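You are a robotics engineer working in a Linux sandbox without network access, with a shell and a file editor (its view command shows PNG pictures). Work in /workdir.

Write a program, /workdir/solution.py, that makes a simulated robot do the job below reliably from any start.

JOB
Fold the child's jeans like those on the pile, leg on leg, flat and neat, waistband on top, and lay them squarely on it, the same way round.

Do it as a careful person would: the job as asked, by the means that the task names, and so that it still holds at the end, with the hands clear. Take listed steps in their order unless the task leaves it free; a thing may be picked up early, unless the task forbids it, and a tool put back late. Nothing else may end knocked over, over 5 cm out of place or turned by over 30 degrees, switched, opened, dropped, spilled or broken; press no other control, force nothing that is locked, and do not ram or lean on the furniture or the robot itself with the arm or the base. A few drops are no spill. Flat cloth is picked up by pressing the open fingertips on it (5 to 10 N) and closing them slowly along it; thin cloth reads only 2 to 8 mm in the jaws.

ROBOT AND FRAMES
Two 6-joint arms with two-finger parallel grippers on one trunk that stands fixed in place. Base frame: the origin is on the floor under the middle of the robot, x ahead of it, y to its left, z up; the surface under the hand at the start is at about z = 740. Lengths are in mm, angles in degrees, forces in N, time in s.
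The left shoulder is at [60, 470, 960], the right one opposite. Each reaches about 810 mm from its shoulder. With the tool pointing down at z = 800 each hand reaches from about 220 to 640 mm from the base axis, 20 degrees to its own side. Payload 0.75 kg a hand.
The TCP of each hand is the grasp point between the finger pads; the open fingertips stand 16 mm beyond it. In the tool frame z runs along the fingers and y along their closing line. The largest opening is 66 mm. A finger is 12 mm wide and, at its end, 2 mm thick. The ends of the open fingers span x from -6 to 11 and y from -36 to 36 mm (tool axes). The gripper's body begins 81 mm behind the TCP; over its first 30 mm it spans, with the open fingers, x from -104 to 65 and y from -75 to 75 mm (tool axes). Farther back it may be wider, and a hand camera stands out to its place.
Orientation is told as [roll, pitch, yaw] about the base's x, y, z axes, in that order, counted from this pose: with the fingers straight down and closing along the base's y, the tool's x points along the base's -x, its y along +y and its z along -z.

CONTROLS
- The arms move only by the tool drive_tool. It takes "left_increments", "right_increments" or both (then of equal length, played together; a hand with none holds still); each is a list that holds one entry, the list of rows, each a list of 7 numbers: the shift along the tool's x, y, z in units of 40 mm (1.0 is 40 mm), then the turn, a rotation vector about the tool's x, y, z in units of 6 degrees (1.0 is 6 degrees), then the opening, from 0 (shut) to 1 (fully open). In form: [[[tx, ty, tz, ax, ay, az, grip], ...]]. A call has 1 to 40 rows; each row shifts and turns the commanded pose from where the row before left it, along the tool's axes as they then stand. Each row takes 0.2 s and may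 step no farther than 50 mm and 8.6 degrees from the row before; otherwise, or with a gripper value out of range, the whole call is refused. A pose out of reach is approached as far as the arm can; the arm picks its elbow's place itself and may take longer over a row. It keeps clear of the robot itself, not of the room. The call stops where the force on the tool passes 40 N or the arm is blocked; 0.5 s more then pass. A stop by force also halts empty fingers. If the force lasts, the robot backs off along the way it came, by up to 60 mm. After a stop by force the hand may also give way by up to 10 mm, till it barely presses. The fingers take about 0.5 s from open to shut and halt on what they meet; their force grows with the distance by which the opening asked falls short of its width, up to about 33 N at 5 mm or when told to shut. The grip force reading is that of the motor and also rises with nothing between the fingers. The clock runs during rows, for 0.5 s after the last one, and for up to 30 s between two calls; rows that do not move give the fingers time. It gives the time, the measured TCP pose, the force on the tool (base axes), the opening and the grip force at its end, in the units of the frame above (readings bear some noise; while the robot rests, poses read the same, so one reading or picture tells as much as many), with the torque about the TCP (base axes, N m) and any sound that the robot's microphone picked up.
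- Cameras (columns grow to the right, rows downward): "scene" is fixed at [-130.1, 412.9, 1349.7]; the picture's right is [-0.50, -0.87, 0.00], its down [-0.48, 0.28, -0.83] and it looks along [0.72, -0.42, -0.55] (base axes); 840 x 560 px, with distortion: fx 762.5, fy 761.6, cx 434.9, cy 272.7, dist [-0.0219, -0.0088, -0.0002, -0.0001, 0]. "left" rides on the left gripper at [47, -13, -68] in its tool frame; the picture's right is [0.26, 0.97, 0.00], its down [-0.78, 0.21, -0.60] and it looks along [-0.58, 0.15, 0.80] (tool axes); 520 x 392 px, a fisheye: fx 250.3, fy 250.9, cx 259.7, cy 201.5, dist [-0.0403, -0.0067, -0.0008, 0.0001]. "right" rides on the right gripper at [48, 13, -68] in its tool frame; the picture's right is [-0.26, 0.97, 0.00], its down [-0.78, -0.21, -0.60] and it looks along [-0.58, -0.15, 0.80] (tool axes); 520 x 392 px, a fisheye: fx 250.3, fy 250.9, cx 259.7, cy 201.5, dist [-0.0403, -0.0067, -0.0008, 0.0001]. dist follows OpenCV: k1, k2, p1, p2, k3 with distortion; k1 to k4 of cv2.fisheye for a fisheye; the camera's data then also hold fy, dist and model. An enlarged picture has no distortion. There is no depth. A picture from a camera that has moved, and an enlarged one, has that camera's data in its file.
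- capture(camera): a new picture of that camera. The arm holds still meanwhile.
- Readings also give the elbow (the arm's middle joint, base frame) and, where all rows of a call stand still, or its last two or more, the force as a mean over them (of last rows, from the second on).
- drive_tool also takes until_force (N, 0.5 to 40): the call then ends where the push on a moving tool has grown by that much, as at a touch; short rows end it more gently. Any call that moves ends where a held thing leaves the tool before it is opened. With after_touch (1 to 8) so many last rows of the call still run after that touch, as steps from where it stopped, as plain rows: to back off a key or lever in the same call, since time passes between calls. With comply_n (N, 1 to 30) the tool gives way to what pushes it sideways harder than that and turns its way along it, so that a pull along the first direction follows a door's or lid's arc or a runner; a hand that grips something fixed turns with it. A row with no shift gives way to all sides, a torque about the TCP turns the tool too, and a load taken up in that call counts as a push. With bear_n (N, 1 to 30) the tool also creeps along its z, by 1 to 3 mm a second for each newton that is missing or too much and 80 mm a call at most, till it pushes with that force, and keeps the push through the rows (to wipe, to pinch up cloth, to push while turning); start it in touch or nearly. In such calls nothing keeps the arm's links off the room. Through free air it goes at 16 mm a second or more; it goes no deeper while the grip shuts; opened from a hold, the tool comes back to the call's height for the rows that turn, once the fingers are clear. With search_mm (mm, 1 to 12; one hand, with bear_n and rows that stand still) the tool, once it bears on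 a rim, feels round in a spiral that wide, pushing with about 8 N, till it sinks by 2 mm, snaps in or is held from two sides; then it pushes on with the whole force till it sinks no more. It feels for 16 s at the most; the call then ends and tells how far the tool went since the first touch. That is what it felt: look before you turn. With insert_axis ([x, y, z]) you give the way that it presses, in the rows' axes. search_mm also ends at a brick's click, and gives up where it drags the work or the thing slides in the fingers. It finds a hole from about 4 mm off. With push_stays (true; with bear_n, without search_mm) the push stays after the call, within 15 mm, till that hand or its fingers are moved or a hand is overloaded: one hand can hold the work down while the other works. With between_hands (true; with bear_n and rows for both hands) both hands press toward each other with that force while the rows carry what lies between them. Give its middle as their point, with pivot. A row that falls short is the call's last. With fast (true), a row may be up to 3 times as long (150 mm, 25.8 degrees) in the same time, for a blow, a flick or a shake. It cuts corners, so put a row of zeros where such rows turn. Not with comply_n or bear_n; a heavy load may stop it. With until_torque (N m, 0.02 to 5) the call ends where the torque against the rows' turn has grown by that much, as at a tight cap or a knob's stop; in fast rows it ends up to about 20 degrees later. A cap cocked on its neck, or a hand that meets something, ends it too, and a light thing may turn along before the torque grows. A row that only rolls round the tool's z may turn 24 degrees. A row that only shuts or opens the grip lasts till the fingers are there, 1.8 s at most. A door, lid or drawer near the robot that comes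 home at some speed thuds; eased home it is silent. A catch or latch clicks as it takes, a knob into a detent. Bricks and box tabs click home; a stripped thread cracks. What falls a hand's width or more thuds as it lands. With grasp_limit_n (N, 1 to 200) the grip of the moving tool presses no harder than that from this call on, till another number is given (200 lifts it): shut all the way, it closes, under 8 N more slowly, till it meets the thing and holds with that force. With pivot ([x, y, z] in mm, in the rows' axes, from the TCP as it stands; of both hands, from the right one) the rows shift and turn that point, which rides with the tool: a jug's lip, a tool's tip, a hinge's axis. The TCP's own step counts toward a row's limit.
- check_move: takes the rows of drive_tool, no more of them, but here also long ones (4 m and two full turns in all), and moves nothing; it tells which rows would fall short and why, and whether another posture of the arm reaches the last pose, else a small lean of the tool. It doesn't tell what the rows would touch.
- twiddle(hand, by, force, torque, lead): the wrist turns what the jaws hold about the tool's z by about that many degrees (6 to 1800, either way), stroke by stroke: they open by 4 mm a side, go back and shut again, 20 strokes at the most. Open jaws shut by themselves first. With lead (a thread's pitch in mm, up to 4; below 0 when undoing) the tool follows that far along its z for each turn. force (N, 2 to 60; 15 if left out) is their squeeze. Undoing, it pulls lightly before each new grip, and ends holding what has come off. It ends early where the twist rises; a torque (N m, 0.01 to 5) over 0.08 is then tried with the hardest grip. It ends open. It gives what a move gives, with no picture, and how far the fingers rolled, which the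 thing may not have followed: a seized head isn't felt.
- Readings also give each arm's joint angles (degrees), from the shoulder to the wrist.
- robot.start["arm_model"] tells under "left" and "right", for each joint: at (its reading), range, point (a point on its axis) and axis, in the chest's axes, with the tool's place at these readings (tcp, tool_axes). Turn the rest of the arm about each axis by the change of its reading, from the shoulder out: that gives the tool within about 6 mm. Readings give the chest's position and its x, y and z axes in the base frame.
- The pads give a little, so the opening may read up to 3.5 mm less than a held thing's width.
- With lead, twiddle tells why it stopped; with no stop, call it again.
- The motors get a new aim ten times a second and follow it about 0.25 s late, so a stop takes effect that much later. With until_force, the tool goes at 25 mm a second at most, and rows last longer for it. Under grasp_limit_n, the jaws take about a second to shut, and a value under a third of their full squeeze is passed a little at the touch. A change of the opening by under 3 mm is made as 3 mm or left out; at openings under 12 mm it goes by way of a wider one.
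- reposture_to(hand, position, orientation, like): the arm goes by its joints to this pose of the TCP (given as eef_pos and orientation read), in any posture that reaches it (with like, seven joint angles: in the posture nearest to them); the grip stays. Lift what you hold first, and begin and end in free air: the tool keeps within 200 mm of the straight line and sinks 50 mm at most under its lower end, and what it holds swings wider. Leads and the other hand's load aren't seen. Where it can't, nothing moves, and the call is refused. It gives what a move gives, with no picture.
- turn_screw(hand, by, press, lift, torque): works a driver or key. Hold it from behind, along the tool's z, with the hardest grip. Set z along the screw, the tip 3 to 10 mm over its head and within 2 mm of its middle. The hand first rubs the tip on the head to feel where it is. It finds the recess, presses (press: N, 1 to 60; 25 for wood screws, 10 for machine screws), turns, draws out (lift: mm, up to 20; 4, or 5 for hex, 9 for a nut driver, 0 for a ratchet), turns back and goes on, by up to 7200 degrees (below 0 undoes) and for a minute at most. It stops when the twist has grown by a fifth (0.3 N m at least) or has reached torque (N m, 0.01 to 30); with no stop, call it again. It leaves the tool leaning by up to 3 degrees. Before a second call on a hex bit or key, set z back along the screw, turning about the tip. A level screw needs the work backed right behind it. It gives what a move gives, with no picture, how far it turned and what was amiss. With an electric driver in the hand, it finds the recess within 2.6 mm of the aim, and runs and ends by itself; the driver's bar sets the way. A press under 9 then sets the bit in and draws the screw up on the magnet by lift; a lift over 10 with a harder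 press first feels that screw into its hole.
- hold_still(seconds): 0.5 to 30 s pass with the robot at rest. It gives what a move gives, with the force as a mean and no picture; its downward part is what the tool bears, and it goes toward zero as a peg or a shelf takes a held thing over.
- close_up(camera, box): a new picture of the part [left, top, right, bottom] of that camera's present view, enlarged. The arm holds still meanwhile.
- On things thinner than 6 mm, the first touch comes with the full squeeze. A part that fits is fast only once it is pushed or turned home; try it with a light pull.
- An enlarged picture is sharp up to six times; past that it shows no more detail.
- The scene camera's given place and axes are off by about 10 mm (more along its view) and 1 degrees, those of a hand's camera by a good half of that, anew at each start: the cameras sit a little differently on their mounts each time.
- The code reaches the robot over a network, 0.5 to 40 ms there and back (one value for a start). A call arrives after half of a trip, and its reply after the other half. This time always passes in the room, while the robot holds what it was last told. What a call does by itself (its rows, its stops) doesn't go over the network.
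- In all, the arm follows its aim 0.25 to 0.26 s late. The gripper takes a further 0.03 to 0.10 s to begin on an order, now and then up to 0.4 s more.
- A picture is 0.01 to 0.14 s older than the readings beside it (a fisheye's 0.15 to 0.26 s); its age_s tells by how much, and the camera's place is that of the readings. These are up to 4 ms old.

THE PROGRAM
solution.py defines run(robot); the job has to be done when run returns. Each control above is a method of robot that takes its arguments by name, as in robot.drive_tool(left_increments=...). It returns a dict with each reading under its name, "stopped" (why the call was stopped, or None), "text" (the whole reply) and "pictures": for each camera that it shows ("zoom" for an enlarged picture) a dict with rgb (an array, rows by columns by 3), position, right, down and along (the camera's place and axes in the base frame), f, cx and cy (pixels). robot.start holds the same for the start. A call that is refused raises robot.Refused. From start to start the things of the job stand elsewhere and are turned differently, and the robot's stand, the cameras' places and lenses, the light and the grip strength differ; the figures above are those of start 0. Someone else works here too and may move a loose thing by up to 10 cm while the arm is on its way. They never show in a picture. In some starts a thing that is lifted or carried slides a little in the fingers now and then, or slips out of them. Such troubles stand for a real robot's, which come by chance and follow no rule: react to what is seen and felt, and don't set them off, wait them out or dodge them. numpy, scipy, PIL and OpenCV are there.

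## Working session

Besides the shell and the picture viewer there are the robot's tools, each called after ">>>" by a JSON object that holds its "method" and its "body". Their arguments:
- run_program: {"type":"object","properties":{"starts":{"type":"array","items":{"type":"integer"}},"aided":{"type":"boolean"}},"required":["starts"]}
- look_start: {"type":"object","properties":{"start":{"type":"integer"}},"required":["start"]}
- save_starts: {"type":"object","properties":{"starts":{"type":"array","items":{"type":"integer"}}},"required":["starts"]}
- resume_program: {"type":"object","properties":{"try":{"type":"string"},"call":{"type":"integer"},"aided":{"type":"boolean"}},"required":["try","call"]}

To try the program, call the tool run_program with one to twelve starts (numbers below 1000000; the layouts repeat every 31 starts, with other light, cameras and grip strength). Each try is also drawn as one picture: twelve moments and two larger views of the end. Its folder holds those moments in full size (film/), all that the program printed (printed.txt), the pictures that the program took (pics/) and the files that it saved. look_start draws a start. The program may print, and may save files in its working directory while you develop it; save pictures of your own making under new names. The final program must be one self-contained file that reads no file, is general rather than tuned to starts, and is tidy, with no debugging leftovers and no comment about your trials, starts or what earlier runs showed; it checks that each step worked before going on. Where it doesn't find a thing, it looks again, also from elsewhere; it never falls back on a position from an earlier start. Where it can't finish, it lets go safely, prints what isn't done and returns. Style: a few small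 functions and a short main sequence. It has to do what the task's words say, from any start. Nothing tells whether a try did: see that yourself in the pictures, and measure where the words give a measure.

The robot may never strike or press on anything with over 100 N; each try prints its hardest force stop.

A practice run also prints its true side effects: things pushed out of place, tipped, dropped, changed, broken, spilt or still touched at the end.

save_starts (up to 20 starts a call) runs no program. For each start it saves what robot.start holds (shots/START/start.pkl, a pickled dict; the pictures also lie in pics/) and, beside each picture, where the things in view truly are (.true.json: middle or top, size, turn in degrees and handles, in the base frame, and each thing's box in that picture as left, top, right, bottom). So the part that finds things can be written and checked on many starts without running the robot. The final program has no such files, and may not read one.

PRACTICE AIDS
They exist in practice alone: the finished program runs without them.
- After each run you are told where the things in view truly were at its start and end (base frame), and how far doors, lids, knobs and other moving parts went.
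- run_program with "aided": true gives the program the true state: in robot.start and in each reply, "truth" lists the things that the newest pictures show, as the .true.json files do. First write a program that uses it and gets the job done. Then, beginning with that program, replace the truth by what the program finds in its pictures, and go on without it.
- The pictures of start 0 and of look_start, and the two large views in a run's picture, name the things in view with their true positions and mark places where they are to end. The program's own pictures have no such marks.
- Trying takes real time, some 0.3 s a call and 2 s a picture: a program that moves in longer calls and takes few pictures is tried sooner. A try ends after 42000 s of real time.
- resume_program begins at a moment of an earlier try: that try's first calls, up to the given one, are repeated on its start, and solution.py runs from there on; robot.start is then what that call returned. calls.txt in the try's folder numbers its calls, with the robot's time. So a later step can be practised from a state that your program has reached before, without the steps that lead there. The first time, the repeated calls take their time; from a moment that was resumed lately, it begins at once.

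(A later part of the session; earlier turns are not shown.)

View /workdir/view/a.png

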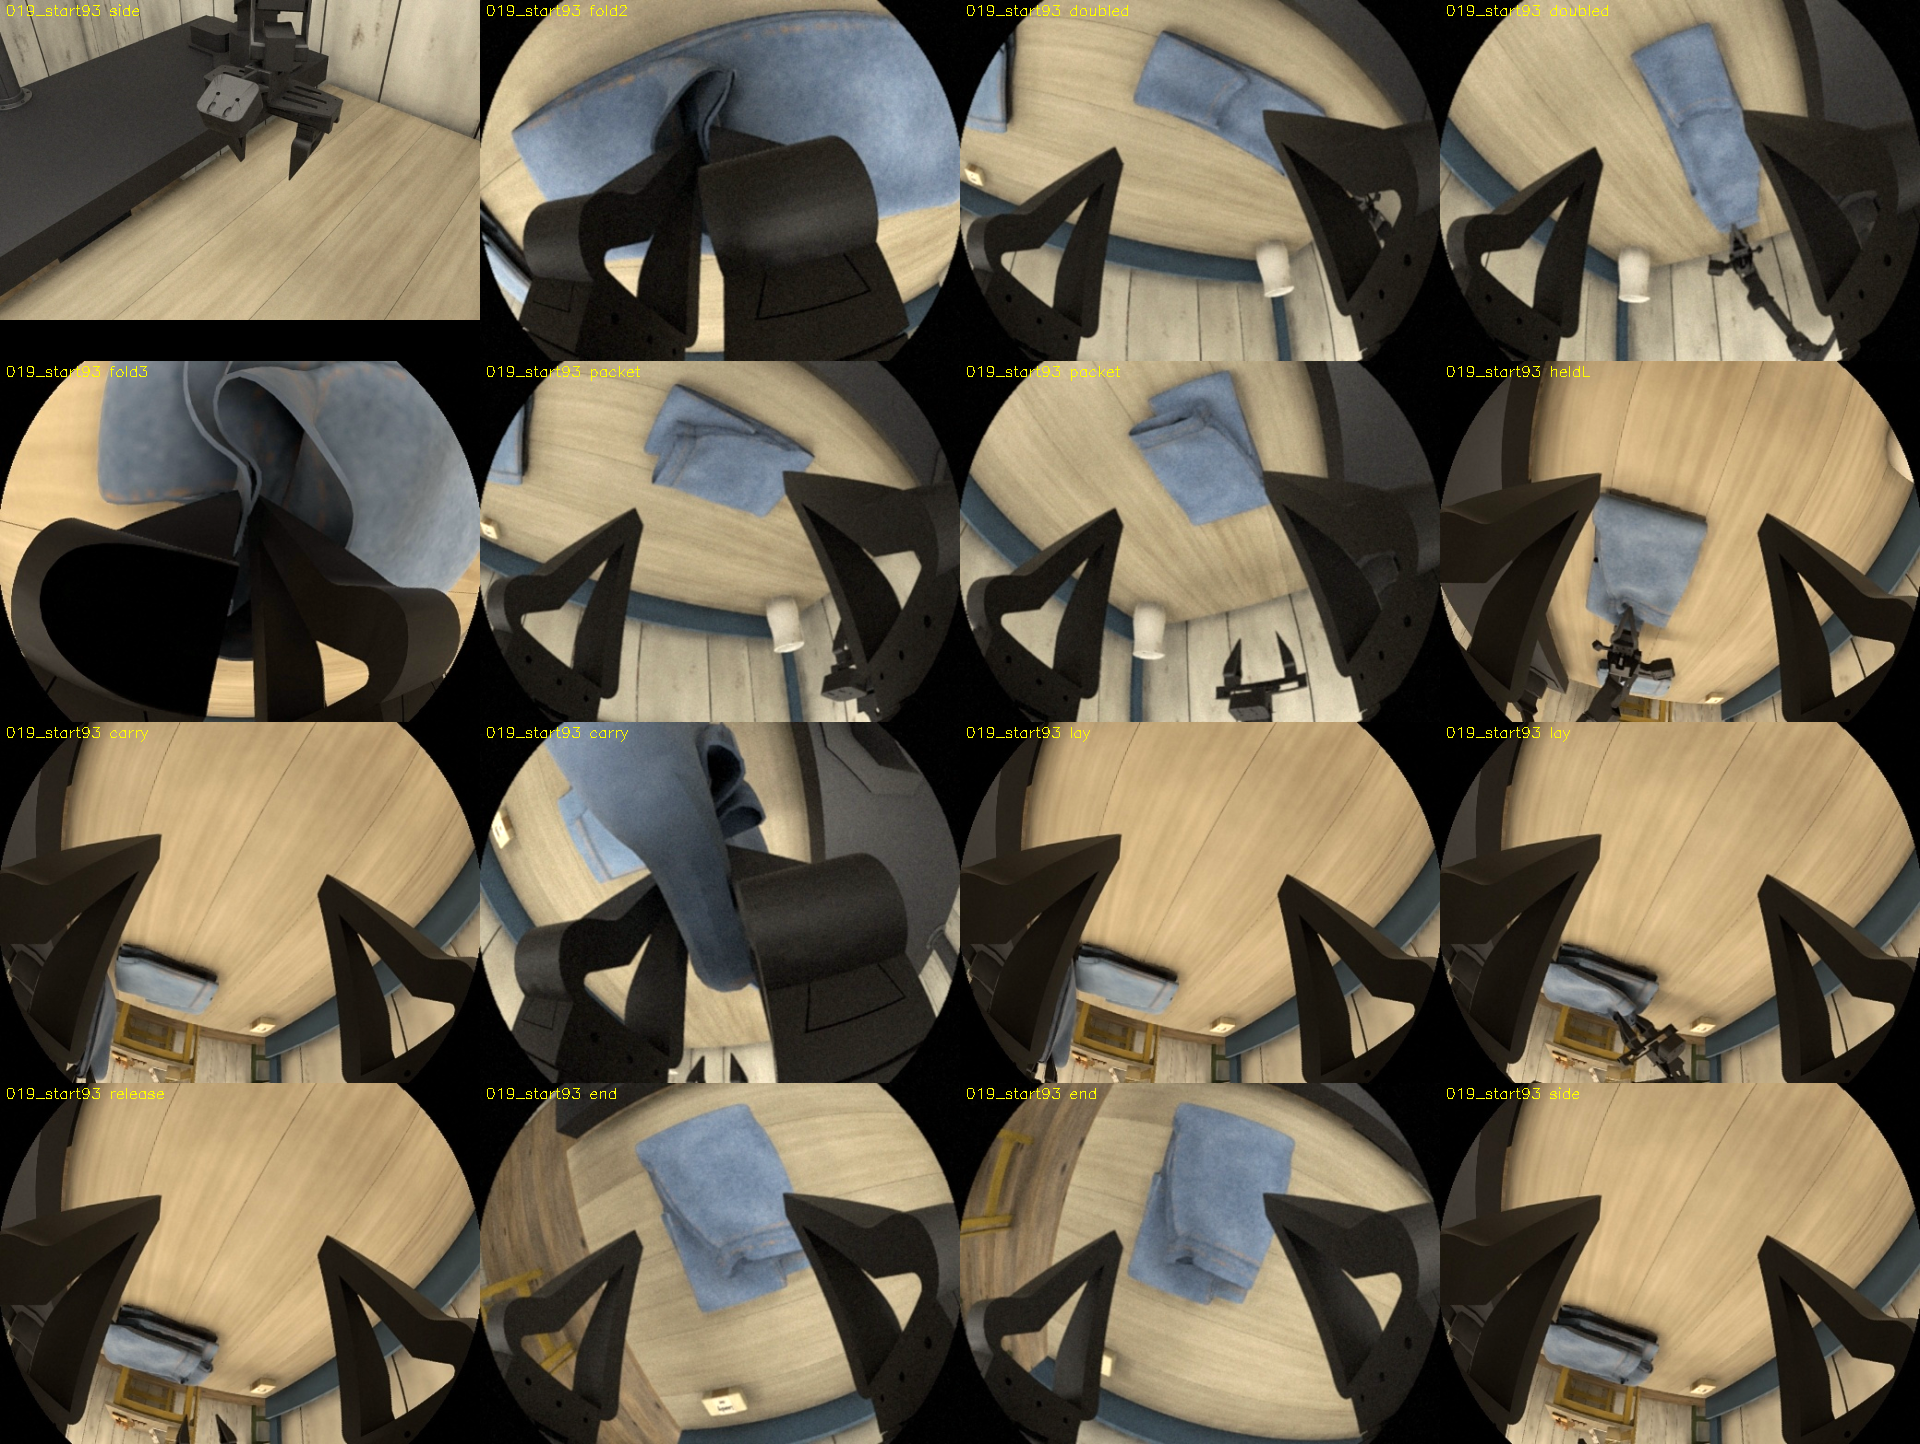

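```bash
cd /workdir; grep -h '!!' runs/01[6-9]*/log.txt | grep -v "hardest press" | sed -E 's/[0-9]+(\.[0-9]+)?/N/g' | cut -c1-200 | sort | uniq -c | sort -rn | head -20; grep -h "hardest press" runs/019*/log.txt | head -2; cat dev/e12.py | head -30
```

```text
      9    !! stopped in row N (right hand): the force on the tool passed its limit at N N (the readings are from after the stop); the commanded pose is now the measured one
      4    !! stopped in row N (left hand): the force on the tool passed its limit at N N (the readings are from after the stop); the commanded pose is now the measured one
      3    !! the left forearm leant on something, up to N N
      3    !! right hand out of reach, approached as far as the arm can: row N (row N: the arm would meet the robot's body; short by N mm and N degrees)
      1    !! stopped in row N (left hand): the arm was blocked (forearm on something outside); the commanded pose is now the measured one
      1    !! right hand out of reach, approached as far as the arm can: row N (row N: the arm is stretched; short by N mm and N degrees)
   !! hardest press of base, trunk or arm so far: 41 N
   !! hardest press of base, trunk or arm so far: 41 N

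C = dict(mode='scoop', lean=50, before=10, advance=48, tilt=(8, 8), depth=38, squeeze=33, H3=135, z3=35, force=6)
VAR = {}
def touch_down(arms, hands, force):
    lowest = {h: arms.pose(h)[0][2] - HALF_OPENING * abs(arms.pose(h)[1][2, 1]) for h in hands}
    arms.shift({h: (TABLE + 6 - lowest[h]) * UP for h in hands}, step=10)
    for _ in range(8):
        light = {h: -2.5 * UP for h in hands if arms.reply[h + "_wrist_force"][2] < force}
        if not light:
            return
        arms.shift(light)

def trial(arms, strip):
    hand, d = 'left', strip.direction
    inside = strip.at(60, strip.middle_at(25)); edge = inside - strip.to_edge(inside, d + 180) * strip.along
    T = lambda t: tool(d + 90, t, d)
    up = lambda t: bearing(d) * np.cos(np.radians(t)) + UP * np.sin(np.radians(t))
    tag('grip')
    if C['mode'] == 'scoop':
        t = C['lean']; ready = edge - C['before'] * strip.along + 33 * up(t) + 18 * UP, T(t)
        arms.move({hand: [(ready[0] + 60 * UP, T(t - 15)), ready], 'right': [(vec(400, 120, 900), tool(60, 25, 70))] * 2}); arms.settle({hand: ready}); arms.picture(hand)
        touch_down(arms, [hand], C['force'])
        arms.shift({hand: (C['advance'] + 8) * strip.along}, step=8); arms.picture(hand); scene(arms, BOX)
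        arms.set_grip({hand: 0.0}, grasp_limit_n=C['squeeze'])
    else:
        t0, t1 = C['tilt']; spot = edge + C['depth'] * strip.along
        ready = spot - 33 * up(t0) + (32 + 66 * up(t0)[2]) * UP, T(t0)
        arms.move({hand: [(ready[0] + 60 * UP, T(t0)), ready], 'right': [(vec(400, 120, 900), tool(60, 25, 70))] * 2}); arms.settle({hand: ready}); arms.picture(hand)
        touch_down(arms, [hand], C['force']); arms.picture(hand); scene(arms, BOX)
        tip = arms.goal[hand][0]; path = []
```

```bash
cd /workdir; sed -n '/== pinch1/,/== fold1/p' runs/016_start0/log.txt | grep -v truth | cut -c1-120; for d in runs/016_*; do sed -n '/== pinch1/,/== fold1/p' $d/log.txt | grep -E " (l|r) goal" | awk '{print $3, $6 $9 $13 $14}' | tr -d ']' | tr '\n' ' ' | cut -c1-260; echo; done
```

```text
== pinch1
#25 t=27.0 l goal=[601, 359, 772] off=[2, -2, 8] ang=0 F=[3, 0, 1] w=65.9
#25 t=27.0 r goal=[646, -201, 772] off=[0, 2, 8] ang=1 F=[2, 1, 2] w=65.9
#26 t=27.7 l goal=[599, 361, 764] off=[3, -2, 6] ang=1 F=[-3, 1, 2] w=65.9
#26 t=27.7 r goal=[646, -203, 764] off=[-4, 3, 3] ang=1 F=[-9, -4, 1] w=65.9
  > left edge miss 0.5 depth 24.3
  > right edge miss 3.5 depth 32.0
#29 t=29.0 l goal=[599, 361, 730] off=[3, -2, 13] ang=0 F=[-12, 2, 14] w=65.9
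#29 t=29.0 r goal=[652, -207, 733] off=[-1, 7, 13] ang=1 F=[-10, -4, 9] w=65.9
#30 t=31.8 l goal=[557, 346, 730] off=[13, 1, 13] ang=2 F=[11, -1, 12] w=2.6
#30 t=31.8 r goal=[619, -176, 733] off=[10, 0, 13] ang=2 F=[10, 2, 9] w=3.0
#31 t=32.7 l goal=[557, 346, 730] off=[13, 1, 13] ang=2 F=[10, 0, 12] w=2.6
#31 t=32.7 r goal=[619, -176, 733] off=[10, 0, 13] ang=2 F=[10, 2, 9] w=3.0
== fold1
l 77281w=65.9 r 77282w=65.9 l 76462w=65.9 r 76431w=65.9 l 7301314w=65.9 r 733139w=65.9 l 7301312w=2.6 r 733139w=3.0 l 7301312w=2.6 r 733139w=3.0 

l 77222w=66.0 r 77292w=66.0 l 77041w=66.0 r 76362w=66.0 l 7321214w=66.0 r 730157w=66.0 r 7242112w=66.0 l 732129w=2.4 r 7242113w=2.9 l 732129w=2.4 r 7242113w=2.9 

l 77263w=65.9 r 772112w=65.9 l 76641w=65.9 r 76191w=65.9 l 7321213w=65.9 r 7271612w=65.9 l 7321111w=2.5 r 7271614w=4.0 l 7321211w=2.5 r 7271614w=4.0 

l 77292w=65.9 r 77251w=65.9 l 76382w=65.9 r 76722w=65.9 l 7281410w=65.9 r 734128w=65.9 l 7281412w=2.4 r 7341310w=2.7 l 7281412w=2.4 r 7341310w=2.7 

l 77261w=66.0 r 77212w=66.0 l 76601w=66.0 r 77113w=66.0 l 73697w=66.0 r 735148w=66.0 l 73699w=2.6 r 735149w=1.8 l 73699w=2.6 r 735148w=1.8 

l 77222w=65.9 r 77222w=65.9 l 77032w=65.9 r 77022w=65.9 l 7331612w=65.9 r 7341614w=65.9 l 733168w=3.2 r 734139w=2.2 l 733169w=3.2 r 734139w=2.2 

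l 77282w=66.1 r 77282w=66.1 l 76493w=66.1 r 76472w=66.1 l 7271613w=66.1 r 7291512w=66.1 l 7271615w=2.4 r 7291514w=3.5 l 7271616w=2.4 r 7291513w=3.5 

l 77272w=66.0 r 77282w=66.0 l 76562w=66.0 r 76472w=66.0 l 7301211w=66.0 r 729158w=66.0 l 7301211w=2.5 r 7291510w=3.4 l 7301211w=2.5 r 7291510w=3.4 

l 77261w=66.1 r 77212w=66.1 l 76672w=66.1 r 771-12w=66.1 l 7291410w=66.1 r 73798w=66.1 l 7291413w=2.6 r 73797w=2.6 l 7291412w=2.6 r 73798w=2.6 

l 77262w=65.9 r 77232w=65.9 l 76663w=65.9 r 76952w=65.9 l 7301212w=65.9 r 731157w=65.9 l 7301214w=2.7 r 7311510w=3.1 l 7301214w=2.7 r 7311510w=3.1 

l 77281w=66.0 r 77262w=66.0 l 76471w=66.0 r 76662w=66.0 l 7291613w=66.0 r 730138w=66.0 l 7291513w=2.4 r 7301311w=3.7 l 7291513w=2.4 r 7301311w=3.7 

l 77292w=66.0 r 77272w=66.0 l 76392w=66.0 r 76581w=66.0 l 7271613w=66.0 r 7281710w=66.0 l 7271713w=6.4 r 7281810w=4.4 l 7271713w=6.4 r 7281810w=4.4 
```

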